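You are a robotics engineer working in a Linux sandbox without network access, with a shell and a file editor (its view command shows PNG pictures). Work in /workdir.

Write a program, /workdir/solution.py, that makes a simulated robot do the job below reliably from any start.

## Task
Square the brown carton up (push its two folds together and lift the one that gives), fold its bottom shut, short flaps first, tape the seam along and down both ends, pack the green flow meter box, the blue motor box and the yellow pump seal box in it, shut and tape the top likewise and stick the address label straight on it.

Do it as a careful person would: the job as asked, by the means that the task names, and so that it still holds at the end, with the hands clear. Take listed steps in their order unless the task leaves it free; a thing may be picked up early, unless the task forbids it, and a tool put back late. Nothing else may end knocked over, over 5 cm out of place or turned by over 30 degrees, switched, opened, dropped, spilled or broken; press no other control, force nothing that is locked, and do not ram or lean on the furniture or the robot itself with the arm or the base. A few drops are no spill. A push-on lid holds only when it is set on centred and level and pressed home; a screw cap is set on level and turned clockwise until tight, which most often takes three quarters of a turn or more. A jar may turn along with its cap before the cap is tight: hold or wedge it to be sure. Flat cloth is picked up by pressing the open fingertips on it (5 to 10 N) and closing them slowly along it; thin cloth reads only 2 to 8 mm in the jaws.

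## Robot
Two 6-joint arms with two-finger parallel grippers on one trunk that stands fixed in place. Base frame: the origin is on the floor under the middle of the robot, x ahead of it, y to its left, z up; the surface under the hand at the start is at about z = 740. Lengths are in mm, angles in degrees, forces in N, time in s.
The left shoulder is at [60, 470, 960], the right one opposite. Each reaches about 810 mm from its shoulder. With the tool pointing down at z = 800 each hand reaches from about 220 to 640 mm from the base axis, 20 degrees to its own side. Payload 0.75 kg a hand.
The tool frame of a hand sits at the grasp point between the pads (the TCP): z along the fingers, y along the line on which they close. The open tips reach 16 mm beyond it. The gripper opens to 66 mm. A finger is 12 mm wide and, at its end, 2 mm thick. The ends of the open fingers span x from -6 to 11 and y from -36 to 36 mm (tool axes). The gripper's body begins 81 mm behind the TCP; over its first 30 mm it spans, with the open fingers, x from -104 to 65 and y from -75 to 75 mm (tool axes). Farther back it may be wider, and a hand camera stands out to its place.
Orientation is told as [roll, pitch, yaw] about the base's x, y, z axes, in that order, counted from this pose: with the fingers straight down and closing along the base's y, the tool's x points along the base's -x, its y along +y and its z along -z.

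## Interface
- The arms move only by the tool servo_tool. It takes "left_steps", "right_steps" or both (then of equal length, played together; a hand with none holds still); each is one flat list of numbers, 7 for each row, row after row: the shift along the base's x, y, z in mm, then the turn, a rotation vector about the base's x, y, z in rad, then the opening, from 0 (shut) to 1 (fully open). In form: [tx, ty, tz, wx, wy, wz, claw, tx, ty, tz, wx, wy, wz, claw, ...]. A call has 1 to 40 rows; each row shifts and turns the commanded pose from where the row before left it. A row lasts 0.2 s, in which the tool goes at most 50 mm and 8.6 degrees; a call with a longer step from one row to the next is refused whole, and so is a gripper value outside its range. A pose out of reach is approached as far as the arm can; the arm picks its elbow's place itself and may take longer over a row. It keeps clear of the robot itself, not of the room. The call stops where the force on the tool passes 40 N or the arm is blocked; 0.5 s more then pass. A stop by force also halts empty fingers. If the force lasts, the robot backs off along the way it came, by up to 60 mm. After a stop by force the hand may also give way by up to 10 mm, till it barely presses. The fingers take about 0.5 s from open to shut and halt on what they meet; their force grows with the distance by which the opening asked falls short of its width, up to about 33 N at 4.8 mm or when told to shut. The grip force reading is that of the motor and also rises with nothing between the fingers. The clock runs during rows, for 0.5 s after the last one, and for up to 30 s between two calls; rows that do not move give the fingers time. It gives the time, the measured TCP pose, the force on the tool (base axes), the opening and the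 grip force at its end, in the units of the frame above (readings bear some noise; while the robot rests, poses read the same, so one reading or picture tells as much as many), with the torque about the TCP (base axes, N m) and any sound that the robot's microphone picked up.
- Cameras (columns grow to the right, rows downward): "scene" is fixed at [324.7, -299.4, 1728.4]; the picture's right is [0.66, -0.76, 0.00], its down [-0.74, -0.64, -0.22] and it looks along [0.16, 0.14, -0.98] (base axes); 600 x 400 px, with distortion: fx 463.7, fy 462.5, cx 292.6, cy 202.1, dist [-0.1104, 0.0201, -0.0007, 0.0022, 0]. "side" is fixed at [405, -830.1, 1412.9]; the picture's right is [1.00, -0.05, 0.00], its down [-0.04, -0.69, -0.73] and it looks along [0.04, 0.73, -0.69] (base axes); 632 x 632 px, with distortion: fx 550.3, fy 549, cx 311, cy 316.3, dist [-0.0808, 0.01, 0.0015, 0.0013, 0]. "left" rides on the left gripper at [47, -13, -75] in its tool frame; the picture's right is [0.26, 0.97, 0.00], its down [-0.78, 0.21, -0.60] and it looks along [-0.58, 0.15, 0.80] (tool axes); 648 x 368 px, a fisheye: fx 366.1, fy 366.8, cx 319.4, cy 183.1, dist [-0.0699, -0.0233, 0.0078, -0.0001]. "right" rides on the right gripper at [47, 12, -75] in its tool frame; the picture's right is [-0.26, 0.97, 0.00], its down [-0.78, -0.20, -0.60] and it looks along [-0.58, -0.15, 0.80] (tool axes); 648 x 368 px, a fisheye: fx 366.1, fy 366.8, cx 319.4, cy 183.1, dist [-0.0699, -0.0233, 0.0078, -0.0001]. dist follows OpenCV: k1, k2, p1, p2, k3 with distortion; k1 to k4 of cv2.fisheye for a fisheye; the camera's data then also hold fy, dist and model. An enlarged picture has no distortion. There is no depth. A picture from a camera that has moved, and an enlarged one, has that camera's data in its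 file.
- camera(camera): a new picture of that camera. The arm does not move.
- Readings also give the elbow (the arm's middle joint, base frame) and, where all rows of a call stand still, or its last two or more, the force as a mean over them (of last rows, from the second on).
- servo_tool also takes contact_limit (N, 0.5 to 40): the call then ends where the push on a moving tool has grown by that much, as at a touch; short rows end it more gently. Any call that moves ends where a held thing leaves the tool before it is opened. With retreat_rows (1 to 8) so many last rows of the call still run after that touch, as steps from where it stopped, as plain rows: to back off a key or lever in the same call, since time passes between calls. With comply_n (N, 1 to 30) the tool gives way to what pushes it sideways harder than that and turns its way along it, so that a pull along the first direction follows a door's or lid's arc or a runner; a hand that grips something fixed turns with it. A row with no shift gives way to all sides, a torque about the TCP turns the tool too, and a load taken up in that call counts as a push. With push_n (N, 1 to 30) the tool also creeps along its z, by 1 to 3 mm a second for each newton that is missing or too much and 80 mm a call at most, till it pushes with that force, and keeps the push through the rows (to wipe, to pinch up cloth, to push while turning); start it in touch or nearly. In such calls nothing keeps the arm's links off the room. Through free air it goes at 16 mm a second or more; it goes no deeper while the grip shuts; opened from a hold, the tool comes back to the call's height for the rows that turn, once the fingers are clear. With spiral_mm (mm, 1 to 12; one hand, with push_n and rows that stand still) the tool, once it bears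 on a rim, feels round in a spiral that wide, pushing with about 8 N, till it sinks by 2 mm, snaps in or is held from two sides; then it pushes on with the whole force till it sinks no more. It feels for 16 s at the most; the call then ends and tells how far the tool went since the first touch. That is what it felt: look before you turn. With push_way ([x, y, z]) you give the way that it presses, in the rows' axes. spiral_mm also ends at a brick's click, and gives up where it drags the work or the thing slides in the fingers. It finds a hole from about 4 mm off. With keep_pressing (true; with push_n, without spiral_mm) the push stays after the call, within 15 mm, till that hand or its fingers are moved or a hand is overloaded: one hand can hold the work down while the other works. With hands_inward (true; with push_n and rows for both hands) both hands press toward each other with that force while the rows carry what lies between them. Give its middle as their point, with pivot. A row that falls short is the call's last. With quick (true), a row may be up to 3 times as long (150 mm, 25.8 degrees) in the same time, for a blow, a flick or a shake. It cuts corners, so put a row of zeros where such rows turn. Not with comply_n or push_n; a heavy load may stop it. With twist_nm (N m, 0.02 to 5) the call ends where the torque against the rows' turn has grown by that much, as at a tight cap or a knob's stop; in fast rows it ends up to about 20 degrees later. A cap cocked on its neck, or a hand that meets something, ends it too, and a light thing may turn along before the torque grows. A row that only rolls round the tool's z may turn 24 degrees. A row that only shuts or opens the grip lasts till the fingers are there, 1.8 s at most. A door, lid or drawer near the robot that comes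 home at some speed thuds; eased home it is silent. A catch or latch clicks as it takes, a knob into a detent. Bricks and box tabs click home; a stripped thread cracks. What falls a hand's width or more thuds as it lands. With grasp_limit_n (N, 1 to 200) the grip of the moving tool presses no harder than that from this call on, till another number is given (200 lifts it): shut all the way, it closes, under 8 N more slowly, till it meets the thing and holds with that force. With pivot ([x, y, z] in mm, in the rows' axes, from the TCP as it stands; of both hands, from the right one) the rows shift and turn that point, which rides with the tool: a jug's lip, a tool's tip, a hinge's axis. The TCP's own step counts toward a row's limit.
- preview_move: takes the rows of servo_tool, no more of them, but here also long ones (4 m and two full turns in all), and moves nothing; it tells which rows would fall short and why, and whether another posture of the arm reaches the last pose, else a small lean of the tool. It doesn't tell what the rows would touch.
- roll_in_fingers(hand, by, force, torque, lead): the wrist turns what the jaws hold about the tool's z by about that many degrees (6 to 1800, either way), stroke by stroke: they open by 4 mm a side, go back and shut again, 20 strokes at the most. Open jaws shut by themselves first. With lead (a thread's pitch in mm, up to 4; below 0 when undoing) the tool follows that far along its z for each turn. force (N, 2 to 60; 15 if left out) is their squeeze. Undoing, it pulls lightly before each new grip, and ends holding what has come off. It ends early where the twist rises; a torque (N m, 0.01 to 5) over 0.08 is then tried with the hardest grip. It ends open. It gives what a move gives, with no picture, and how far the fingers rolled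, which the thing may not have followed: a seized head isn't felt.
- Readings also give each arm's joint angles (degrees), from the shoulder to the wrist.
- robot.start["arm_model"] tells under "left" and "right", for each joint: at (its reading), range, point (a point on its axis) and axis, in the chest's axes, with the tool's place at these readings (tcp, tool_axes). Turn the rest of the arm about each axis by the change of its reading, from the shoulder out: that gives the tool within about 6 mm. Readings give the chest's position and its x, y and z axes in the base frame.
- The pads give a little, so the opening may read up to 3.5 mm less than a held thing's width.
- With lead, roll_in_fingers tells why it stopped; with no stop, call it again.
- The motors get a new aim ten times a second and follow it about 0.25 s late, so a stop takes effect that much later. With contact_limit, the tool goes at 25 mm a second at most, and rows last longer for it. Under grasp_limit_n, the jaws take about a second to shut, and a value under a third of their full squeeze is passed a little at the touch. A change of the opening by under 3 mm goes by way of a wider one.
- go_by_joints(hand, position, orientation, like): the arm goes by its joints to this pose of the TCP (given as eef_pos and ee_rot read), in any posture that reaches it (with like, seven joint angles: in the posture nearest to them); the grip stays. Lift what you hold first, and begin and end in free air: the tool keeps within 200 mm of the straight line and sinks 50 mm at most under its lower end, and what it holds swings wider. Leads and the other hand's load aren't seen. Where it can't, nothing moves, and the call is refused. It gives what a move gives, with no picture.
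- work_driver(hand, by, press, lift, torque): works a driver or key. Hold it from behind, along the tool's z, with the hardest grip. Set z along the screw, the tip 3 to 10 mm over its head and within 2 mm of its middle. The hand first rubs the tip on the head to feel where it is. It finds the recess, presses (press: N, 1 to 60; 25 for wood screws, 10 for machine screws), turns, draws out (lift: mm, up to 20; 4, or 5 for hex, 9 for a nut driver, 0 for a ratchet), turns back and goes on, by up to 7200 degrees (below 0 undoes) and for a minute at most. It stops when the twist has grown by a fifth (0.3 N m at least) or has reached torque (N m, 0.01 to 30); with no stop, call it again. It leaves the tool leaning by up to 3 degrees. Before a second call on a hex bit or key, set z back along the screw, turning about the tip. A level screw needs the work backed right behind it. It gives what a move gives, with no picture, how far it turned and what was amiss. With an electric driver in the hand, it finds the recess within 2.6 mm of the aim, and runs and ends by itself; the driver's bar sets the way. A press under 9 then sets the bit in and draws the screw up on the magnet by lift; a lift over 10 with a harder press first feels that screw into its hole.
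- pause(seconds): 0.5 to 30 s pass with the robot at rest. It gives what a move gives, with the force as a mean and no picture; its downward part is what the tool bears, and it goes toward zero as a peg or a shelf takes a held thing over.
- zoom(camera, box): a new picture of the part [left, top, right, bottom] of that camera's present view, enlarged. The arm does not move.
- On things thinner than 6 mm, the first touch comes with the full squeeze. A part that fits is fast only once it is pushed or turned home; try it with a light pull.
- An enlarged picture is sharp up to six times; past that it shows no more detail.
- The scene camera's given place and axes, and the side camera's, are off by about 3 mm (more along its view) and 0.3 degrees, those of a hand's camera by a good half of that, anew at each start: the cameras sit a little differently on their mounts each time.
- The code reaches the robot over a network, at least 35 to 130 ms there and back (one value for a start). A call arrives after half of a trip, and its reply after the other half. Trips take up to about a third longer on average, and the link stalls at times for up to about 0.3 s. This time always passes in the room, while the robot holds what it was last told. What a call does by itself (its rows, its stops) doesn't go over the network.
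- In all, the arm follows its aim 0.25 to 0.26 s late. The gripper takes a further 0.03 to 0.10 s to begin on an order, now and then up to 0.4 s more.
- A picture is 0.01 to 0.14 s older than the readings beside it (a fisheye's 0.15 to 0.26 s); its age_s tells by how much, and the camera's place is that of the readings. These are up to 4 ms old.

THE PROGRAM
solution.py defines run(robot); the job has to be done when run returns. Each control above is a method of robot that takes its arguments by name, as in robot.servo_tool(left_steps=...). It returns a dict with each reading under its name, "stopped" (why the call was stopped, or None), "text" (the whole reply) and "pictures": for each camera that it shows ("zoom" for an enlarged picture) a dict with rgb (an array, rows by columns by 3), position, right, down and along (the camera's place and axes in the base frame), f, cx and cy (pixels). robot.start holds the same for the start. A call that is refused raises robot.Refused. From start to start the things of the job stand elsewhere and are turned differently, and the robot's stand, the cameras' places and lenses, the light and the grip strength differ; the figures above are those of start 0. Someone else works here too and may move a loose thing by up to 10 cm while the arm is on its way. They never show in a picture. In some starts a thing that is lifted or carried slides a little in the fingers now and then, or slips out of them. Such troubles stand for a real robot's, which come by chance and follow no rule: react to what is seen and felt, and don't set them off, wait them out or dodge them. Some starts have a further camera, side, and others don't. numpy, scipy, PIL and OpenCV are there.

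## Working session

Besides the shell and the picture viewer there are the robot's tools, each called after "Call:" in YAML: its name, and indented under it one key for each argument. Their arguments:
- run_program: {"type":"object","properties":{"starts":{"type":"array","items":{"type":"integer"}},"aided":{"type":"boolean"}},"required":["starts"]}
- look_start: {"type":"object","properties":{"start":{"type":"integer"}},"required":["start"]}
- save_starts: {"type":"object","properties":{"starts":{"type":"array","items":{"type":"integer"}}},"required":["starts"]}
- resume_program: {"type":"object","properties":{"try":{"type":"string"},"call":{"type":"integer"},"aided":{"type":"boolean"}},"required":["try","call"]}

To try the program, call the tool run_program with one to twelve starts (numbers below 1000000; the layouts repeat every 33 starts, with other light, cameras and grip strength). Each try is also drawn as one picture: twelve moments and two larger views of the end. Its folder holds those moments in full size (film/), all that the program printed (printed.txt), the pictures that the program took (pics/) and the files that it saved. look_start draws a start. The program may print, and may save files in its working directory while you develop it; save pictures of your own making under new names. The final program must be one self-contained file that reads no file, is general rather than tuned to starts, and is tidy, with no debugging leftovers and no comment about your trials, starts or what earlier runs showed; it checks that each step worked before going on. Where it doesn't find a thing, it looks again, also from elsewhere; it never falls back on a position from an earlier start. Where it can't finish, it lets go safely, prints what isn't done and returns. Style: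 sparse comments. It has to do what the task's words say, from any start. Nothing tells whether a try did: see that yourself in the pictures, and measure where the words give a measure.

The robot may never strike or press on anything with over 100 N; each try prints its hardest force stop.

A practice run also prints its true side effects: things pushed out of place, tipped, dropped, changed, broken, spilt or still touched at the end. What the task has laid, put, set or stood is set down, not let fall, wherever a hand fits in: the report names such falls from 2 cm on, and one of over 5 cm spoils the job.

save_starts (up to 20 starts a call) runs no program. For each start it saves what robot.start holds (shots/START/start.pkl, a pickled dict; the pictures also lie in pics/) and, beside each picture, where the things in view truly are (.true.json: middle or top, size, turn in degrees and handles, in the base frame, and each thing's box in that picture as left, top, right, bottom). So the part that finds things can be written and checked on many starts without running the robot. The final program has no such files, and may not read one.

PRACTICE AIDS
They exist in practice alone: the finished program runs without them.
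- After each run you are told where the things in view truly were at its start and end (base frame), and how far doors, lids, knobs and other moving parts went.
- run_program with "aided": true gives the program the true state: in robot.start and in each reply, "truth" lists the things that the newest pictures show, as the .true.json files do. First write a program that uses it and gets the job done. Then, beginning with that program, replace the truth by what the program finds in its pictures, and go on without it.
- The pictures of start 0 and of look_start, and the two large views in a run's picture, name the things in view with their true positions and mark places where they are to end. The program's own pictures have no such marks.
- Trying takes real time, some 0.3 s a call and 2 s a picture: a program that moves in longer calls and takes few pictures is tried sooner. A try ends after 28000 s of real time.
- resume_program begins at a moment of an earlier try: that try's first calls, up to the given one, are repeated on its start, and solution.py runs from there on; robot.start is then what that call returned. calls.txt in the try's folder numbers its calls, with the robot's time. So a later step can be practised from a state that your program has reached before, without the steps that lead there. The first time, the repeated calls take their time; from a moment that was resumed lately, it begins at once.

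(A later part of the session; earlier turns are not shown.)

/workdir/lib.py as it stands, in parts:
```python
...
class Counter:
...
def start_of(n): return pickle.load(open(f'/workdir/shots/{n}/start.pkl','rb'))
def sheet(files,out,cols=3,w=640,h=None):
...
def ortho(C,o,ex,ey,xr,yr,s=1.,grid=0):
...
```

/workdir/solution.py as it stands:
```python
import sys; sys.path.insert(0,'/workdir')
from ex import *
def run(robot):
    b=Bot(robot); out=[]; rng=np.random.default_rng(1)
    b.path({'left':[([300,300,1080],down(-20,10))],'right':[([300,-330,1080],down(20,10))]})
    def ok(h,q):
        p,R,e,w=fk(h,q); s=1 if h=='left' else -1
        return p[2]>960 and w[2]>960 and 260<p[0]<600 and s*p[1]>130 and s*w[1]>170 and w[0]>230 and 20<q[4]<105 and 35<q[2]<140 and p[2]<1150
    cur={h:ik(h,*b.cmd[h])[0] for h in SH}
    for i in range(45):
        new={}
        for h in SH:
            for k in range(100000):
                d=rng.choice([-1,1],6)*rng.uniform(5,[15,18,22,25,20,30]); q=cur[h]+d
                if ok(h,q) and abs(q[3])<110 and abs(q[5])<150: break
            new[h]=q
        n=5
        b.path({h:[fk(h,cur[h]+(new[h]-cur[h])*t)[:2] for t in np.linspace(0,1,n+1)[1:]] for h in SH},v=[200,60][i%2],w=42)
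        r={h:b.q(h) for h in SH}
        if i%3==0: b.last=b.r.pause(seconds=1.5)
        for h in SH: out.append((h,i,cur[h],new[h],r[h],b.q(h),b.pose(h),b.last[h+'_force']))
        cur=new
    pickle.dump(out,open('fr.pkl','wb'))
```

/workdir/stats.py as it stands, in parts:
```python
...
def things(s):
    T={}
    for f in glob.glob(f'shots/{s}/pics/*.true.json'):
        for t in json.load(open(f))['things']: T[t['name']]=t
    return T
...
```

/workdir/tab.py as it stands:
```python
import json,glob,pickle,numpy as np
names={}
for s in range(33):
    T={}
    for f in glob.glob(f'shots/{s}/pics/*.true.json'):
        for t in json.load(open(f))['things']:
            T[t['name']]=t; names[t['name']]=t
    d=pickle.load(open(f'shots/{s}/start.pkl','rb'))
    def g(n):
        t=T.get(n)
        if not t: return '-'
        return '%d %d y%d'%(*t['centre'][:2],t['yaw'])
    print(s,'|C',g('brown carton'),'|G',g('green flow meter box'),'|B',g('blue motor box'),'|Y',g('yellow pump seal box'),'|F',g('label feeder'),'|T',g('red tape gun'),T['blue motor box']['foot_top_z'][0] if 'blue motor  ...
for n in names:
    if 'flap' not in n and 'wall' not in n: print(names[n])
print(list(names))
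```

```bash
cd /workdir; for r in 044 046 048 049 051 053 056 057 059; do echo "--- $r"; tail -n +3 runs/${r}_start5/solution.py; done
```

```text
--- 044
def run(robot):
    b=Bot(robot); b.cam('scene'); b.last=b.r.pause(seconds=.5); h='right'
    def pic(n): b.zoom_at('scene',[440,-160,930],170,n); b.zoom_at('side',[440,-160,930],170,'s'+n)
    c,u,v=box(b); o=A([16,5,8.])
    def go(x,z,l,**k):
        b.go(h,*roller(c,u,x-o[0],z-o[2]+10*(z<-5),l,side=0),**k); bshow(b,(x,z,l)); r=rollnow(b,c,u); r[:3]+=o
        print('      ',r,A(b.last['right_force']).round(),b.last['text'][b.last['text'].lower().find('sound'):][:100] if 'sound' in b.last['text'].lower() else '')
    go(130,-45,13,v=40); go(100,-45,13,v=30); pic('a')
    go(100,-20,13,v=30); go(98,0,15,v=30); go(95,8,20,v=30); pic('b')
    go(75,8,25,v=30); go(40,8,30,v=30); pic('c')
    b.mark('top')
--- 046
def run(robot):
    b=Bot(robot); b.cam('scene'); b.last=b.r.pause(seconds=.5); h='right'
    def pic(n): b.zoom_at('scene',[420,-140,930],170,n); b.zoom_at('side',[420,-140,930],170,'s'+n)
    c,u,v=box(b); o=A([16,5,8.])
    def go(x,z,l,**k):
        b.go(h,*roller(c,u,x-o[0],z-o[2]+10*(z<-5),l,side=0),**k); bshow(b,(x,z,l)); r=rollnow(b,c,u); r[:3]+=o
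        print('      ',r,A(b.last['right_force']).round(),b.last['text'][b.last['text'].lower().find('sound'):][:100] if 'sound' in b.last['text'].lower() else '')
    p=both(c,u,-45,0,30)[0]
    b.path({'left':[(p,),(p+v*190-u*20+Z*10,)]}); bshow(b,'left off')
    go(0,8,30,v=30); go(-50,8,30,v=30); pic('a')
    b.mark('mid')
--- 048
def run(robot):
    b=Bot(robot); b.cam('scene'); b.last=b.r.pause(seconds=.5); h='right'
    def pic(n): b.zoom_at('side',[310,-80,910],130,n)
    c,u,v=box(b)
    def go(x,z,l,**k):
        b.go(h,*roller(c,u,x,z,l),**k); c1,u1,_=box(b)
        print((x,z,l),'read',rollnow(b,c,u),'true',rolltrue(b,c1,u1),'w%.0f'%b.last['right_width'],(c1-c).round(),heard(b))
    go(-95,0,38,v=40)
    b.path({'left':[both(c,u,40,0,50,0,40),both(c,u,40,0,10,0,40),both(c,u,40,8,0,0,40)]},v=80)
    for x in (-120,-135,-145,-155): go(x,0,42,v=30)
    pic('a')
    for x,z in ((-150,-12),(-138,-25),(-130,-40),(-130,-55)): go(x,z,48,v=30)
    pic('b')
    b.mark('down')
    go(-130,-55,38,v=30); pic('c'); go(-130,-55,28,v=30); pic('d'); go(-135,-55,15,v=30); pic('e')
    go(-170,-55,15,v=30); pic('f'); go(-200,0,25,v=50); pic('g')
    b.mark('cut')
--- 049
def run(robot):
    b=Bot(robot); b.cam('scene'); b.last=b.r.pause(seconds=.5); h='right'
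    def pic(n): b.zoom_at('side',[310,-80,910],130,n)
    c,u,v=box(b)
    def go(x,z,l,**k):
        b.go(h,*roller(c,u,x,z,l,side=6),**k); c1,u1,_=box(b)
        print((x,z,l),'read',rollnow(b,c,u),'true',rolltrue(b,c1,u1),'w%.0f'%b.last['right_width'],(c1-c).round(),heard(b))
    for x,z in ((-135,0),(-112,-2),(-108,-20),(-108,-40)): go(x,z,52,v=30)
    pic('a')
    b.mark('down')
    go(-108,-38,40,v=30); go(-108,-36,30,v=30); pic('b'); go(-112,-36,18,v=30); pic('c')
    go(-170,-36,18,v=30); pic('d'); go(-200,0,25,v=50); pic('e')
    b.mark('cut')
--- 051
def run(robot):
    b=Bot(robot); b.cam('scene'); b.last=b.r.pause(seconds=.5); h='right'
    def pic(n): b.zoom_at('side',[290,-80,910],160,n)
    c,u,v=box(b)
    def go(x,z,l,**k):
        b.go(h,*roller(c,u,x,z,l,side=6),**k); c1,u1,_=box(b)
        print((x,z,l),'true',rolltrue(b,c1,u1),'w%.0f'%b.last['right_width'],(c1-c).round(),heard(b)); return 'snap' in heard(b)
    for x in range(-150,-290,-12):
        if go(x,-40,45,v=40): break
    pic('a')
    go(x,60,30); pic('b')
    b.mark('cut')
--- 053
def run(robot):
    b=Bot(robot); b.cam('scene'); b.last=b.r.pause(seconds=.5); h='right'
    def pic(n): b.zoom_at('side',[400,-120,880],260,n); b.zoom_at('scene',[400,-120,880],260,'s'+n)
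    def errs(): print('       e',*[(b.pose(h)[0]-b.cmd[h][0]).round() for h in SH])
    c,u,v=box(b)
    g=A([399,-616,769.]); G=rot(Z,10); p,R=g+G@PT,G@RT
    q=both(c,u,40,0,50,0,40); b.path({'left':[q,(q[0]+v*160+Z*30,)]})
    qa=A([-12,-12,118,0,14,5.]); qb=A([-12,-12,118,0,-14,5.])
    b.path({h:[roller(c,u,-150,110,30),([440,-330,1130.],gunG(152,20)@RT)]})
    b.path({h:jway(h,b.q(h),qb,8)},v=150,w=42); b.goj(h,*fk(h,qa)[:2],qa)
    b.path({h:jway(h,qa,ik(h,p+Z*200,R)[0],8)+[(p+Z*45,R)]},v=150,w=42); b.show(h)
    b.by(h,[0,0,-60],v=25,contact_limit=4); b.show(h); b.go(h,g=1.); b.by(h,[0,0,120],v=100)
    b.cam('scene'); print(gun_pose(b.pic_reply)); b.mark('gunback')
    c,u,v=box(b); zg=-22
    w=flipway(c,u,0,0,zg+40,70); q1=ik(h,*w[h][:2])[0]; print(q1)
    b.by(h,[0,0,100]); b.path({h:jway(h,b.q(h),ik(h,w[h][0]+Z*70-v*20,w[h][1])[0],10)},w=42)
    b.path(seq(w,flipway(c,u,0,0,zg,25))); 
    b.path(seq(flipway(c,u,0,0,zg,0),flipway(c,u,0,7,zg)),v=40); errs(); bshow(b,'squeeze'); pic('a')
    b.mark('sq')
    def T():
        t=tr(b); print({k:(t[k]['centre'],t[k]['tilt']) for k in('C','back wall') if k in t})
    for phi,up in ((0,35),(45,55),(90,55),(135,30),(180,0)):
        b.path(seq(flipway(c,u,phi,7,zg+up)),v=60,w=30); errs(); T()
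        if phi==90: pic('b')
    pic('c'); b.mark('air')
--- 056
def run(robot):
    b=Bot(robot); b.cam('scene'); b.last=b.r.pause(seconds=.5); h='right'
    def pic(n): b.zoom_at('side',[400,-120,850],260,n)
    def errs(): print('       e',*[(b.pose(h)[0]-b.cmd[h][0]).round() for h in SH])
    c,u,v=box(b); zg=-14
    def T():
        t=tr(b); print('   ',*[t[k]['centre'] for k in('C','back wall','left wall','right wall') if k in t])
    w=flipway(c,u,0,0,zg+40,70)
    b.by(h,[0,0,100]); b.path({h:jway(h,b.q(h),ik(h,w[h][0]+Z*70-v*20,w[h][1])[0],10)},w=42)
    b.path(seq(w,flipway(c,u,0,0,zg,25)))
    off={k:np.zeros(3) for k in SH}
    def step(phi,up,F=15,gap=0,**kw):
        w=flipway(c,u,phi,F,zg+up,gap); d=flipway(c,u,phi,0,zg+up,gap)
        ok=b.path({k:[(w[k][0]+off[k],*w[k][1:])] for k in SH},v=70,w=35,**kw)
        e={k:d[k][0]-b.pose(k)[0] for k in SH}; m=(e['left']+e['right'])@v/2
        for k in SH: off[k]=off[k]+.8*(e[k]-v*(e[k]@v-m))
        print(phi,up,*[e[k].round() for k in SH],end=''); T()
    step(0,0,0,15); step(0,0,0,8); step(0,0); off['left']=off['left']+Z*20
    for phi,up in ((0,25),(10,55),(45,72),(90,75),(135,65),(170,30)):
        step(phi,up)
    off['left']=off['left']-Z*15
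    for up in (-10,-35,-48): step(186,up)
    pic('c')
    step(186,-48,0); b.path(seq(flipway(c,u,186,0,zg-30,40)),v=80); b.cam('scene'); b.mark('free'); T()
    c,u,v=box(b); bshow(b,'up')
    b.path({k:[(b.cmd[k][0]+Z*170,None,0.)] for k in SH})
    w=splay(c,u,0,0,0,50,10); b.path({h:jway(h,b.q(h),ik(h,w[h][0]+Z*30-v*30,w[h][1])[0],10)},w=42)
    b.path(seq(w,splay(c,u,0,0,0,0,12))); errs()
    for x in ((0,1,0),(12,4,2),(28,4,3),(44,3,3)):
        b.path(seq(splay(c,u,*x)),v=60); bshow(b,x); errs()
    pic('d')
    b.path(seq(splay(c,u,22,0,0,0,10),splay(c,u,15,0,0,60,10)),v=100); bshow(b,'rest'); b.mark('splayed')
--- 057
def run(robot):
    b=Bot(robot); b.cam('scene'); b.last=b.r.pause(seconds=.5); h='right'
    def pic(n): b.zoom_at('side',[400,-120,850],200,n)
    c,u,v=box(b); c[2]=747
    def reach(h,p,R,g=None,n=2,**k):
        b.go(h,p,R,g,**k)
        for i in range(n):
            e=p-b.pose(h)[0]
            if np.linalg.norm(e)<2: break
            b.by(h,e,v=60)
        return b.cmd[h][0]-p
    def pick(h,p,top,yaw,pitch,off=0):
        R=down(yaw,pitch); p=A([*p,top+16*np.cos(np.radians(pitch))-17])-rot(Z,yaw)@X*off
        b.go(h,*lean(h,p*[1,1,0]+Z*985,R),1.,v=200,w=42); o=reach(h,p+Z*35,R); b.go(h,p+o,v=60); b.show(h,'at'); print(p)
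        b.go(h,g=0.); b.show(h,'grip'); b.path({h:[lean(h,p+Z*60,R),lean(h,p*[1,1,0]+Z*985,R)]},v=120)
    def put(H,du,s,face,pitch,w):
        R=rot(u,16*s)@down(head(u*face),pitch); p=c+u*du+v*s*27+Z*(H+6)
        b.go(h,p*[1,1,0]+Z*985,R,v=200,w=42); o=reach(h,p+Z*110,R); b.go(h,p+o+Z*25,v=70); bshow(b,'in'); b.show(h)
        b.by(h,[0,0,-40],v=25,contact_limit=4); b.show(h,'down'); print(p); bshow(b,'down')
        return R,p
    def out(w):
        b.go(h,g=(w+10)/66); b.by(h,Z*40,v=60); b.by(h,Z*170); b.cam('scene'); b.last=b.r.pause(seconds=.5); bshow(b,'out')
        for k,t in tr(b).items():
            if 'box' in k: d=A(t['centre'])-c; print('   ',k[:5],(A([u,v,Z])@d).round(),t['yaw'],t['tilt'])
    b.go('left',[300,300,1020],down(-30,10))
    pick(h,(337,102),778,18,22); put(38,0,1,1,22,48); pic('a'); out(48); b.mark('g')
    pick(h,(573,4),768,26,34,10); put(28,35,-1,1,28,52); pic('b'); out(52); b.mark('y')
    k='left'; pick(k,(365,189),780,-25,10); R=down(-28,10); p=A([300,110,780.])
    b.go(k,p+Z*100,R); o=reach(k,p+Z*25,R); b.by(k,[0,0,-40],v=25,contact_limit=4); b.show(k,'set'); b.go(k,g=1.); b.by(k,Z*60,v=100); b.go(k,[300,300,1020],down(-30,10))
    b.cam('scene'); t=truth(b.pic_reply).get('blue motor box',{'centre':[300,110,760]}); print(t)
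    pick(h,t['centre'][:2],780,62,20); put(40,-30,-1,1,5,50); pic('c'); out(50); b.zoom_at('scene',c,200,'d'); b.mark('b')
--- 059
def run(robot):
    b=Bot(robot); b.cam('scene'); b.last=b.r.pause(seconds=.5); h='left'
    def lab(): t=tr(b).get('address label'); print('  L',t and (t['centre'],t['yaw'],t['tilt']),'w',b.last['left_width'],heard(b))
    c,u,v=box(b); S=int(os.environ.get('S',1))
    b.zoom_at('scene',[750,-260,850],220,'leaf')
    b.go(h,[380,200,930],down(-45,30)); p,R=flat([430,110,815],0,22,S)
    b.go(h,p+[-30,0,80],R,.45); o=reach(b,h,p+[-30,0,4],R); b.show(h,q=True); b.cam(h,'a')
    b.go(h,p+o,v=40); b.show(h); b.go(h,g=0.); lab(); b.zoom_at('scene',[440,110,815],120,'b')
    b.mark('pinch')
    for d in ([-20,0,6],[-30,0,10],[-30,0,10],[0,0,60]): b.by(h,d,v=40); lab()
    b.zoom_at('scene',b.pose(h)[0],120,'c'); b.cam(h,'d')
    b.mark('drawn')
    p,R=flat(c-u*38+v*38+Z*54,head(u),30,S)
    b.by(h,Z*120); o=reach(b,h,p+Z*70,R); lab(); b.show(h,q=True); b.zoom_at('side',p,150,'e')
    for z in (35,20,8): b.go(h,p+o+Z*z,v=40); lab()
    b.zoom_at('side',p,150,'f'); b.zoom_at('scene',c+Z*54,150,'g')
    b.mark('laid')
```

View /workdir/start0/pics/000_side.png

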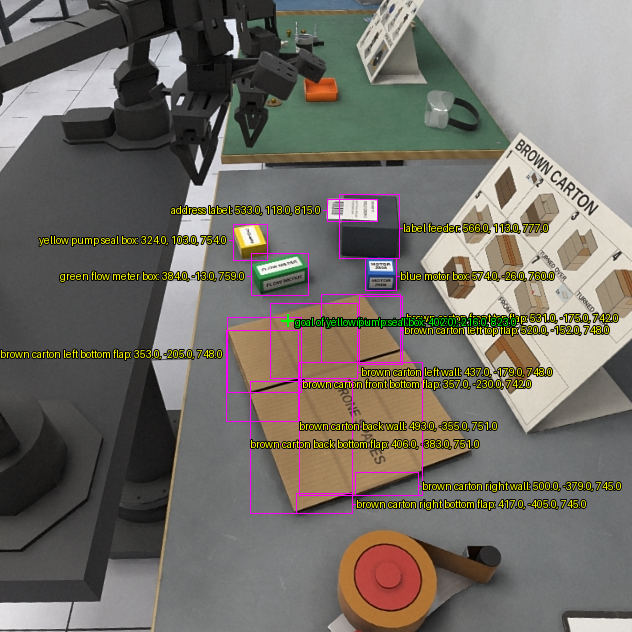

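```bash
cd /workdir; ./py tab.py; cat stats.py; echo ---; cat t2.py
```

```text
0 |C 444 -203 y-72 |G 384 -13 y19 |B 574 -26 y-4 |Y 324 103 y104 |F 566 113 y-97 |T - 740.0 1
1 |C 402 -171 y-79 |G 396 104 y21 |B 530 -28 y134 |Y 386 12 y-7 |F 585 96 y-104 |T 415 -589 y13 740.0 1
2 |C 437 -243 y-11 |G 439 201 y-140 |B 463 -39 y143 |Y 316 -53 y-109 |F 599 123 y-72 |T - 740.0 1
3 |C 455 -151 y-90 |G 321 191 y165 |B 414 177 y81 |Y 555 5 y-178 |F 551 160 y-90 |T - 740.0 1
4 |C 456 -287 y-15 |G 508 71 y48 |B 325 -64 y-100 |Y 478 -76 y104 |F - |T - 740.0 1
5 |C 380 -180 y-90 |G 337 102 y-162 |B 365 189 y-115 |Y 535 -29 y-147 |F 501 110 y-90 |T 399 -616 y10 740.0 1
6 |C 480 -130 y-90 |G 340 173 y74 |B 580 19 y104 |Y 415 55 y104 |F 601 160 y-90 |T - 740.0 1
7 |C 436 -91 y-94 |G 415 381 y-19 |B 327 108 y116 |Y 454 123 y158 |F 591 279 y-70 |T - 740.0 1
8 |C - |G 316 23 y63 |B 381 128 y26 |Y 478 30 y-9 |F 529 159 y-105 |T - 740.0 1
9 |C 480 -195 y-57 |G 349 56 y-45 |B 308 -64 y152 |Y 331 191 y12 |F 567 113 y-66 |T - 740.0 1
10 |C 490 -147 y-118 |G 374 102 y-159 |B 404 195 y21 |Y 513 39 y66 |F 576 174 y-105 |T - 740.0 1
11 |C 390 -139 y-92 |G 351 129 y-3 |B 428 18 y27 |Y 437 229 y64 |F 591 165 y-115 |T - 740.0 1
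12 |C 420 -49 y-69 |G 399 323 y-173 |B 318 185 y26 |Y 613 98 y-163 |F 625 235 y-73 |T - 740.0 1
13 |C 440 -105 y-63 |G 478 271 y38 |B 335 105 y118 |Y 474 127 y-67 |F - |T - 740.0 1
14 |C 412 -243 y-103 |G 513 12 y-108 |B 300 191 y94 |Y 389 -31 y-178 |F 636 -32 y-94 |T - 740.0 1
15 |C 363 -131 y-57 |G 354 85 y124 |B 422 251 y169 |Y 480 46 y-27 |F - |T - 740.0 1
16 |C 501 -217 y-101 |G 382 229 y31 |B 415 3 y-127 |Y 579 0 y169 |F - |T 464 -561 y12 740.0 1
17 |C - |G 545 35 y-25 |B 398 41 y-32 |Y 352 162 y123 |F 521 188 y-124 |T - 740.0 1
18 |C 415 -244 y-11 |G 300 142 y100 |B 345 -1 y77 |Y 574 -47 y-103 |F 506 143 y-112 |T - 740.0 1
19 |C 383 -273 y-79 |G 441 19 y75 |B 298 -30 y-116 |Y 539 -86 y55 |F 571 48 y-88 |T 464 -634 y4 740.0 1
20 |C 442 -60 y-100 |G 382 138 y157 |B 358 354 y-173 |Y 541 172 y107 |F - |T - 740.0 1
21 |C 430 -253 y-91 |G 434 37 y101 |B 407 -85 y-107 |Y 347 156 y25 |F 551 60 y-90 |T 449 -666 y10 740.0 1
22 |C 418 -206 y-100 |G 411 22 y73 |B 305 -1 y-160 |Y 542 -51 y175 |F 575 97 y-76 |T - 740.0 1
23 |C 393 -111 y-83 |G 318 151 y-5 |B 423 85 y-162 |Y 320 236 y99 |F 556 123 y-110 |T - 740.0 1
24 |C 380 -180 y-90 |G 257 166 y-153 |B 294 71 y-159 |Y 395 -20 y-178 |F 501 110 y-90 |T - 740.0 1
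25 |C 376 -157 y-77 |G 379 141 y-65 |B 563 34 y-119 |Y 354 21 y100 |F 565 180 y-74 |T - 740.0 1
26 |C 430 -230 y-90 |G 353 140 y-15 |B 436 23 y88 |Y 551 -66 y142 |F 551 60 y-90 |T - 740.0 1
27 |C 480 -80 y-90 |G 431 215 y76 |B 554 81 y123 |Y 335 253 y-42 |F 601 210 y-90 |T - 740.0 1
28 |C 424 -253 y-86 |G 329 229 y-111 |B 482 251 y46 |Y 381 -27 y68 |F 621 82 y-70 |T - 740.0 1
29 |C - |G 426 156 y1 |B 285 38 y-84 |Y 425 -5 y64 |F 551 110 y-90 |T 449 -616 y10 740.0 1
30 |C 355 -148 y-71 |G 335 170 y-22 |B 521 -41 y164 |Y 401 66 y147 |F 607 128 y-50 |T - 740.0 1
31 |C 445 -141 y-84 |G 311 266 y-154 |B 448 182 y10 |Y 467 49 y-78 |F - |T - 740.0 1
32 |C 493 -133 y-94 |G 468 182 y-173 |B 317 164 y177 |Y 475 89 y172 |F 601 160 y-90 |T - 740.0 1
{'name': 'brown carton', 'centre': [493.0, -133.0, 742.0], 'size': [210.0, 101.0, 4.0], 'yaw': -94.0, 'tilt': 0, 'foot_top_z': [740.0, 743.0]}
{'name': 'green flow meter box', 'centre': [468.0, 182.0, 759.0], 'size': [95.0, 48.0, 38.0], 'yaw': -173.0, 'tilt': 0, 'foot_top_z': [740.0, 778.0], 'box': [293, 94, 358, 196]}
{'name': 'brown carton inside', 'top': [448.0, -130.0, 823.0], 'size': [198.0, 148.0], 'yaw': -94.0}
{'name': 'blue motor box', 'centre': [317.0, 164.0, 760.0], 'size': [50.0, 50.0, 40.0], 'yaw': 177.0, 'tilt': 0, 'foot_top_z': [740.0, 780.0], 'box': [313, -37, 397, 39]}
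{'name': 'yellow pump seal box', 'centre': [475.0, 89.0, 754.0], 'size': [75.0, 52.0, 28.0], 'yaw': 172.0, 'tilt': 0, 'foot_top_z': [740.0, 768.0], 'box': [196, 85, 269, 175]}
{'name': 'address label', 'centre': [568.0, 160.0, 815.0], 'size': [76.0, 100.0, 0.0], 'yaw': -90.0, 'tilt': 0, 'foot_top_z': [814.0, 816.0], 'box': [236, 209, 328, 285]}
{'name': 'label feeder', 'centre': [601.0, 160.0, 777.0], 'size': [120.0, 118.0, 75.0], 'yaw': -90.0, 'tilt': 0, 'foot_top_z': [740.0, 815.0], 'box': [215, 186, 339, 304]}
{'name': 'red tape gun', 'centre': [449.0, -616.0, 769.0], 'size': [307.0, 125.0, 58.0], 'yaw': 10.0, 'tilt': 0, 'foot_top_z': [740.0, 798.0], 'handles': [[360.0, -649.0, 769.0]], 'box': [-44, 71, -17, 114]}
{'name': 'torn diaphragm', 'centre': [420.0, 810.0, 748.0], 'size': [50.0, 50.0, 17.0], 'yaw': -90.0, 'tilt': 0, 'foot_top_z': [740.0, 757.0], 'box': [454, 68, 496, 112]}
{'name': 'carton leaflet', 'centre': [829.0, -260.0, 873.0], 'size': [420.0, 193.0, 265.0], 'yaw': -90.0, 'tilt': 0, 'foot_top_z': [740.0, 1005.0], 'box': [16, 214, 225, 422]}
['brown carton', 'green flow meter box', 'brown carton inside', 'blue motor box', 'yellow pump seal box', 'address label', 'label feeder', 'brown carton left bottom flap', 'brown carton front bottom flap', 'brown carton left wall', 'brown carton left top flap', 'brown carton back bottom flap', 'brown carton front top flap', 'brown carton back wall', 'brown carton right bottom flap', 'brown carton right wall', 'brown carton back top flap', 'red tape gun', 'torn diaphragm', 'brown carton right top flap', 'carton leaflet']
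from lib import *
import glob
def things(s):
    T={}
    for f in glob.glob(f'shots/{s}/pics/*.true.json'):
        for t in json.load(open(f))['things']: T[t['name']]=t
    return T
def grey(rgb):
    p=rgb.reshape(-1,3)[::7].astype(float)+4; l=np.log(p[:,[0,2]]/p[:,1:2]); ok=(p[:,1]>45)&(p.max(1)<245); m=np.zeros(2)
    for r in (.35,.2,.1,.06):
        k=ok&(np.linalg.norm(l-m,axis=1)<r); m=np.median(l[k],0)
    return m,np.median(p[k,1])
if __name__=='__main__':
  S={}; G=[]
  for s in range(53):
    T=things(s); P=start_of(s)['pictures']
    for k,C in P.items():
        g,lum=grey(C['rgb']); G.append([*g,lum])
        if k in('left','right'): continue
        def samp(name,pts):
            u=project(C,pts).round().astype(int); H,W=C['rgb'].shape[:2]; u=u[(u>=0).all(1)&(u[:,0]<W)&(u[:,1]<H)]
            if not len(u): return
            p=C['rgb'][u[:,1],u[:,0]].astype(float)+4; l=np.log(p[:,[0,2]]/p[:,1:2])-g; n=np.linalg.norm(l,axis=1)
            if name in('label','feeder','table'): S.setdefault(name,[]).append([*np.median(l,0),np.median(p[:,1])/lum]); return
            m=n>max(.25,.7*np.percentile(n,90))
            if m.sum()>3: S.setdefault(name,[]).append([*np.median(l[m],0),np.median(p[m,1])/lum])
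        def grid(t,sx,sy,z,o=(0,0)): return A([A(t['centre'])*[1,1,0]+rot(Z,t['yaw'])@[o[0]+x*sx,o[1]+y*sy,z] for x in np.linspace(-.5,.5,15) for y in np.linspace(-.5,.5,15)])
        for n,t in T.items():
            if n.endswith('box'): samp(n[:5],grid(t,*t['size'][:2],t['foot_top_z'][1]))
            if n=='brown carton': samp('card',grid(t,150,200,750))
            if n=='address label': samp('label',grid(t,60,80,815))
            if n=='label feeder': samp('feeder',grid(t,100,20,815,(0,42)))
            if n=='red tape gun': samp('hub',grid(t,30,30,796,(36.5,9.5))); samp('roll',grid(t,6,30,794,(36.5+45,9.5))); samp('handle',grid(t,80,10,785,(-95,-17)))
  print('grey',np.percentile(G,[0,5,50,95,100],axis=0).T)
  for n,v in S.items(): print(n,len(v),*np.percentile(v,[3,15,50,85,97],axis=0).T)
---
from eng import *
RV=lambda d:Rot.from_rotvec(np.radians(d)).as_matrix()
def world(T,k):
    M=[]
    for t in T:
        R=rot(Z,t.get('yaw',0))
        if t['name'].endswith('box'): M.append((cuboid(t['size'])@R.T+t['centre'],t['name'].split()[0]))
        if t['name']=='brown carton':
            Q=cuboid([370+k[0],264+k[1],9],[80+k[2],0,2.5]); Q[...,2]+=np.where(Q[...,2]>2,np.where(Q[...,0]<0,-2+k[3],3.5),np.where(Q[...,0]<0,0,5.5))
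            M.append((Q@R.T+t['centre'],'card'))
    return M
for run in ('052_start1','052_start6'):
  D=load(f'runs/{run}/cal.pkl'); T=list({t['name']:t for d in D for t in d[-1]}.values())
  for hand in SH:
    Vs=[]
    for h,i,(p,R),q,cmd,C,_ in D:
        if h==hand: V=View(load(f'runs/{run}/{h}{i}.pkl')); V.p,V.R,V.q=p,R,q; Vs.append(V)
    def base(x,V): return V.p+x[:3],RV(x[3:6])@V.R
    def joints(x,V):
        p0,Ra=fk(hand,V.q)[:2]; p1,Rb=fk(hand,V.q+x[:6])[:2]; return V.p+p1-p0,Rb@Ra.T@V.R
    def both(x,V):
        p,R=joints(x,V); return p+x[6:9],RV(x[9:12])@R
    def fore(x,V):
        s=1 if hand=='right' else -1; B=rot(Z,s*V.q[0]); return V.p+B@x[:3],B@RV(x[3:6])@B.T@V.R
    for name,f,sd in (('base',base,[10]*3+[4]*3),('waist',fore,[10]*3+[4]*3),('joints',joints,[2,3,3,4,4,4]),('both',both,[2,3,3,4,4,4,5,5,5,2,2,2])):
        def model(x,V):
            p,R=f(x,V); m=x[-10:-4]; p=p+R@m[:3]; R=R@RV(m[3:])
            return [((Q-p)@R@V.R.T+V.p,k) for Q,k in world(T,x[-4:])]
        sd=sd+[1.5]*3+[.3]*3+[3]*4
        x,fr,n=fit(Vs,model,np.zeros(len(sd)),sd,(40,30,24,16,10,6,5,4))
        print(run[4:],hand,name,'%.2f %d rms %.2f'%(fr,n,fit.rms),x[:-10].round(1),x[-10:-4].round(1),x[-4:].round(1))
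```

```bash
cd /workdir; cat t1.py; echo ---; cat t3.py; echo; cat solution.py; ./py - <<'E'
from lib import *
s=start_of(0); print(s.keys()); print(s['text'][:1500]); print({k:(v if k!='rgb' else v.shape) for k,v in s['pictures']['left'].items()}); print(s['arm_model']['left'])
E
```

```text
from lib import *
def fl(h,c,u,phi,tilt,flip,zg=-35,lift=0):
    v=np.cross(Z,u); s=1 if h=='left' else -1
    Q=rot(v,phi); R=frame(-s*v,u*flip); R=Q@R
    ax=Q@u; R=rot(ax,s*tilt*np.cos(np.radians(phi)))@R
    return c+Z*(zg+lift)+s*v*83.5-16*R[:,2],R
for c,psi in (((391,-131),-29),((390,-70),-29),((390,-100),-15)):
  c=A([*c,871.]); u=rot(Z,psi)@X
  for h in SH:
    for tilt in (25,):
      for flip in (1,-1):
        for d in (1,-1):
            P=[fl(h,c,u,d*p,tilt,flip,lift=70*np.sin(np.radians(p))) for p in range(0,181,15)]
            S=ik(h,*P[0])
            t=trace(h,P,S[0]) if S else None
            print(c[:2],psi,h,tilt,flip,d,'z %.2f xz %.2f'%(P[0][1][2,2],P[0][1][2,0]),None if t is None else (t.min(0).round(),t.max(0).round()))
---
from lib import *
import glob
def things(s):
    T={}
    for f in glob.glob(f'shots/{s}/pics/*.true.json'):
        for t in json.load(open(f))['things']: T[t['name']]=t
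    return T
def grey(rgb):
    p=rgb.reshape(-1,3)[::7].astype(float)+4; l=np.log(p[:,[0,2]]/p[:,1:2]); ok=(p[:,1]>45)&(p.max(1)<245); m=np.zeros(2)
    for r in (.35,.2,.1,.06):
        k=ok&(np.linalg.norm(l-m,axis=1)<r); m=np.median(l[k],0)
    return m,np.median(p[k,1])
if __name__=='__main__':
  S={}; G=[]
  for s in range(53):
    T=things(s); P=start_of(s)['pictures']
    for k,C in P.items():
        g,lum=grey(C['rgb']); G.append([*g,lum])
        if k in('left','right'): continue
        def samp(name,pts):
            u=project(C,pts).round().astype(int); H,W=C['rgb'].shape[:2]; u=u[(u>=0).all(1)&(u[:,0]<W)&(u[:,1]<H)]
            if not len(u): return
            p=C['rgb'][u[:,1],u[:,0]].astype(float)+4; l=np.log(p[:,[0,2]]/p[:,1:2])-g; n=np.linalg.norm(l,axis=1)
            if name in('label','feeder','table'): S.setdefault(name,[]).append([*np.median(l,0),np.median(p[:,1])/lum]); return
            m=n>max(.25,.7*np.percentile(n,90))
            if m.sum()>3: S.setdefault(name,[]).append([*np.median(l[m],0),np.median(p[m,1])/lum])
        def grid(t,sx,sy,z,o=(0,0)): return A([A(t['centre'])*[1,1,0]+rot(Z,t['yaw'])@[o[0]+x*sx,o[1]+y*sy,z] for x in np.linspace(-.5,.5,15) for y in np.linspace(-.5,.5,15)])
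        for n,t in T.items():
            if n.endswith('box'): samp(n[:5],grid(t,*t['size'][:2],t['foot_top_z'][1]))
            if n=='brown carton': samp('card',grid(t,150,200,750))
            if n=='address label': samp('label',grid(t,60,80,815))
            if n=='label feeder': samp('feeder',grid(t,100,20,815,(0,42)))
            if n=='red tape gun': samp('hub',grid(t,30,30,796,(36.5,9.5))); samp('roll',grid(t,6,30,794,(36.5+45,9.5))); samp('handle',grid(t,80,10,785,(-95,-17)))
  print('grey',np.percentile(G,[0,5,50,95,100],axis=0).T)
  for n,v in S.items(): print(n,len(v),*np.percentile(v,[3,15,50,85,97],axis=0).T)

import sys; sys.path.insert(0,'/workdir')
from ex import *
def run(robot):
    b=Bot(robot); out=[]; rng=np.random.default_rng(1)
    b.path({'left':[([300,300,1080],down(-20,10))],'right':[([300,-330,1080],down(20,10))]})
    def ok(h,q):
        p,R,e,w=fk(h,q); s=1 if h=='left' else -1
        return p[2]>960 and w[2]>960 and 260<p[0]<600 and s*p[1]>130 and s*w[1]>170 and w[0]>230 and 20<q[4]<105 and 35<q[2]<140 and p[2]<1150
    cur={h:ik(h,*b.cmd[h])[0] for h in SH}
    for i in range(45):
        new={}
        for h in SH:
            for k in range(100000):
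                d=rng.choice([-1,1],6)*rng.uniform(5,[15,18,22,25,20,30]); q=cur[h]+d
                if ok(h,q) and abs(q[3])<110 and abs(q[5])<150: break
            new[h]=q
        n=5
        b.path({h:[fk(h,cur[h]+(new[h]-cur[h])*t)[:2] for t in np.linspace(0,1,n+1)[1:]] for h in SH},v=[200,60][i%2],w=42)
        r={h:b.q(h) for h in SH}
        if i%3==0: b.last=b.r.pause(seconds=1.5)
        for h in SH: out.append((h,i,cur[h],new[h],r[h],b.q(h),b.pose(h),b.last[h+'_force']))
        cur=new
    pickle.dump(out,open('fr.pkl','wb'))
dict_keys(['stopped', 'text', 't', 'left_eef_pos', 'left_ee_rot', 'left_force', 'left_ft_torque', 'left_width', 'left_finger_force', 'left_joint angles', 'left_elbow', 'right_eef_pos', 'right_ee_rot', 'right_force', 'right_ft_torque', 'right_width', 'right_finger_force', 'right_joint angles', 'right_elbow', 'chest position', 'chest axes', 'pictures', 'arm_model'])
t: 0.0
left_eef_pos: [347.1, 60.9, 1009.0]
left_ee_rot: [1.0, 0.8, -0.4]
left_force: [1.5, -0.8, 0.5]
left_ft_torque: [0.03, 0.0, 0.02]
left_width: 66.0
left_finger_force: 0.1
left_joint angles: [54.9, 30.9, 0.0, 54.9, 0.1, 95.5, 54.5]
left_elbow: [178.0, 302.3, 1187.0]
right_eef_pos: [305.6, -179.2, 1078.6]
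right_ee_rot: [-0.9, 0.7, 0.2]
right_force: [-0.7, -0.8, -0.2]
right_ft_torque: [-0.02, 0.03, 0.05]
right_width: 66.0
right_finger_force: 0.1
right_joint angles: [49.9, 5.0, 0.0, 80.3, 0.0, 95.9, 49.6]
right_elbow: [115.0, -404.9, 1253.9]
chest position: [-0.1, 0.0, 960.0]
chest axes: [[1.0, 0.0, 0.0], [0.0, 1.0, 0.0], [0.0, 0.0, 1.0]]
{'position': array([ 302.9,   46.8, 1084.2]), 'right': array([-0.25,  0.97,  0.02]), 'down': array([0.79, 0.19, 0.59]), 'along': array([ 0.57,  0.16, -0.81]), 'f': 366.1, 'cx': 319.4, 'cy': 183.1, 'fy': 366.8, 'dist': array([-0.07, -0.02,  0.01, -0.  ]), 'model': 'fisheye', 'age_s': 0.203, 'rgb': (368, 648, 3)}
{'at': [54.9, 30.9, 0.0, 54.93, 0.13, 95.45, 54.47], 'range': [[-175.0, 175.0], [-104.0, 70.0], [0.0, 0.0], [2.0, 178.0], [-175.0, 175.0], [-105.0, 126.0], [-175.0, 175.0]], 'point': [[60.0, 470.0, -48.1], [60.0, 470.0, 0.0], [60.0, 470.0, 0.0], [178.0, 302.2, 226.9], [292.7, 139.0, 241.4], [350.0, 57.4, 248.7], [348.5, 59.2, 144.0]], 'axis': [[0.0, 0.0, -1.0], [0.8181, 0.575, 0.0], [0.0, 0.0, 0.0], [0.8181, 0.575, 0.0], [-0.5735, 0.816, -0.0728], [0.8182, 0.5749, -0.0023], [0.0148, -0.017, 0.9997]], 'slides': [False, False, False, False, False, False, False], 'tcp': [347.1, 60.8, 49.0], 'tool_axes': [[-0.9999, 0.0067, 0.0141], [0.0069, 0.9998, 0.0169], [-0.014, 0.017, -0.9998]]}
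```

```bash
cd /workdir; cat > t1.py <<'E'
from lib import *
from stats import things
ims=[]
for s in (0,4,6,7,14,16,19,27):
    P=start_of(s)['pictures']; C=max((P[k] for k in('scene','side')),key=lambda c:c['position'][2])
    im=ortho(C,[0,0,740],-Y,X,(-500,1000),(150,900),.5,100); cv2.putText(im,str(s),(20,40),0,.8,(0,0,255),2); ims.append(im)
sheet(ims,'v/a.png',2,750)
import collections
N=collections.Counter()
for s in range(33):
    T=things(s); print(s,start_of(s)['chest position'],[(n[:9],*[int(x) for x in t['centre'][:2]],int(t['yaw'])) for n,t in T.items() if not any(k in n for k in('brown','box','address')) and abs(t['centre'][2]-800)<100 and -1000<t['centre'][1]<600])
E
./py t1.py
```

```text
0 [-0.1, 0.0, 960.0] [('label fee', 566, 113, -97)]
1 [-0.1, 0.2, 960.0] [('label fee', 585, 96, -104), ('red tape ', 415, -589, 13)]
2 [0.1, -0.0, 960.2] [('label fee', 599, 123, -72)]
3 [0.1, 0.1, 960.0] [('label fee', 551, 160, -90)]
4 [0.0, -0.1, 959.8] []
5 [0.1, 0.1, 960.2] [('label fee', 501, 110, -90), ('red tape ', 399, -616, 10)]
6 [0.0, 0.0, 959.9] [('label fee', 601, 160, -90)]
7 [0.0, -0.0, 959.9] [('label fee', 591, 279, -70)]
8 [-0.2, 0.1, 960.0] [('label fee', 529, 159, -105)]
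9 [0.0, -0.2, 959.8] [('label fee', 567, 113, -66)]
10 [0.1, -0.1, 959.8] [('label fee', 576, 174, -105)]
11 [0.1, -0.1, 959.9] [('label fee', 591, 165, -115)]
12 [0.3, -0.1, 960.1] [('label fee', 625, 235, -73)]
13 [-0.0, -0.2, 960.1] []
14 [0.1, -0.0, 960.2] [('label fee', 636, -32, -94)]
15 [0.2, 0.0, 960.0] []
16 [-0.1, -0.0, 960.0] [('red tape ', 464, -561, 12)]
17 [-0.1, 0.0, 959.9] [('label fee', 521, 188, -124)]
18 [-0.0, 0.0, 960.1] [('label fee', 506, 143, -112)]
19 [-0.2, 0.0, 959.9] [('label fee', 571, 48, -88), ('red tape ', 464, -634, 4)]
20 [0.1, 0.1, 960.0] []
21 [0.1, -0.0, 960.1] [('label fee', 551, 60, -90), ('red tape ', 449, -666, 10)]
22 [-0.1, -0.1, 959.9] [('carton le', 783, -400, -104), ('label fee', 575, 97, -76)]
23 [0.0, 0.1, 959.9] [('label fee', 556, 123, -110)]
24 [-0.2, 0.1, 959.8] [('label fee', 501, 110, -90), ('carton le', 779, -260, -90)]
25 [0.2, 0.1, 959.9] [('label fee', 565, 180, -74)]
26 [0.0, -0.0, 959.8] [('label fee', 551, 60, -90)]
27 [0.1, -0.0, 959.9] [('label fee', 601, 210, -90)]
28 [0.2, -0.2, 960.0] [('label fee', 621, 82, -70)]
29 [0.0, 0.1, 959.9] [('red tape ', 449, -616, 10), ('label fee', 551, 110, -90), ('carton le', 829, -260, -90)]
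30 [-0.0, 0.1, 960.1] [('label fee', 607, 128, -50)]
31 [-0.0, 0.1, 960.0] []
32 [-0.1, -0.0, 960.0] [('label fee', 601, 160, -90)]
```

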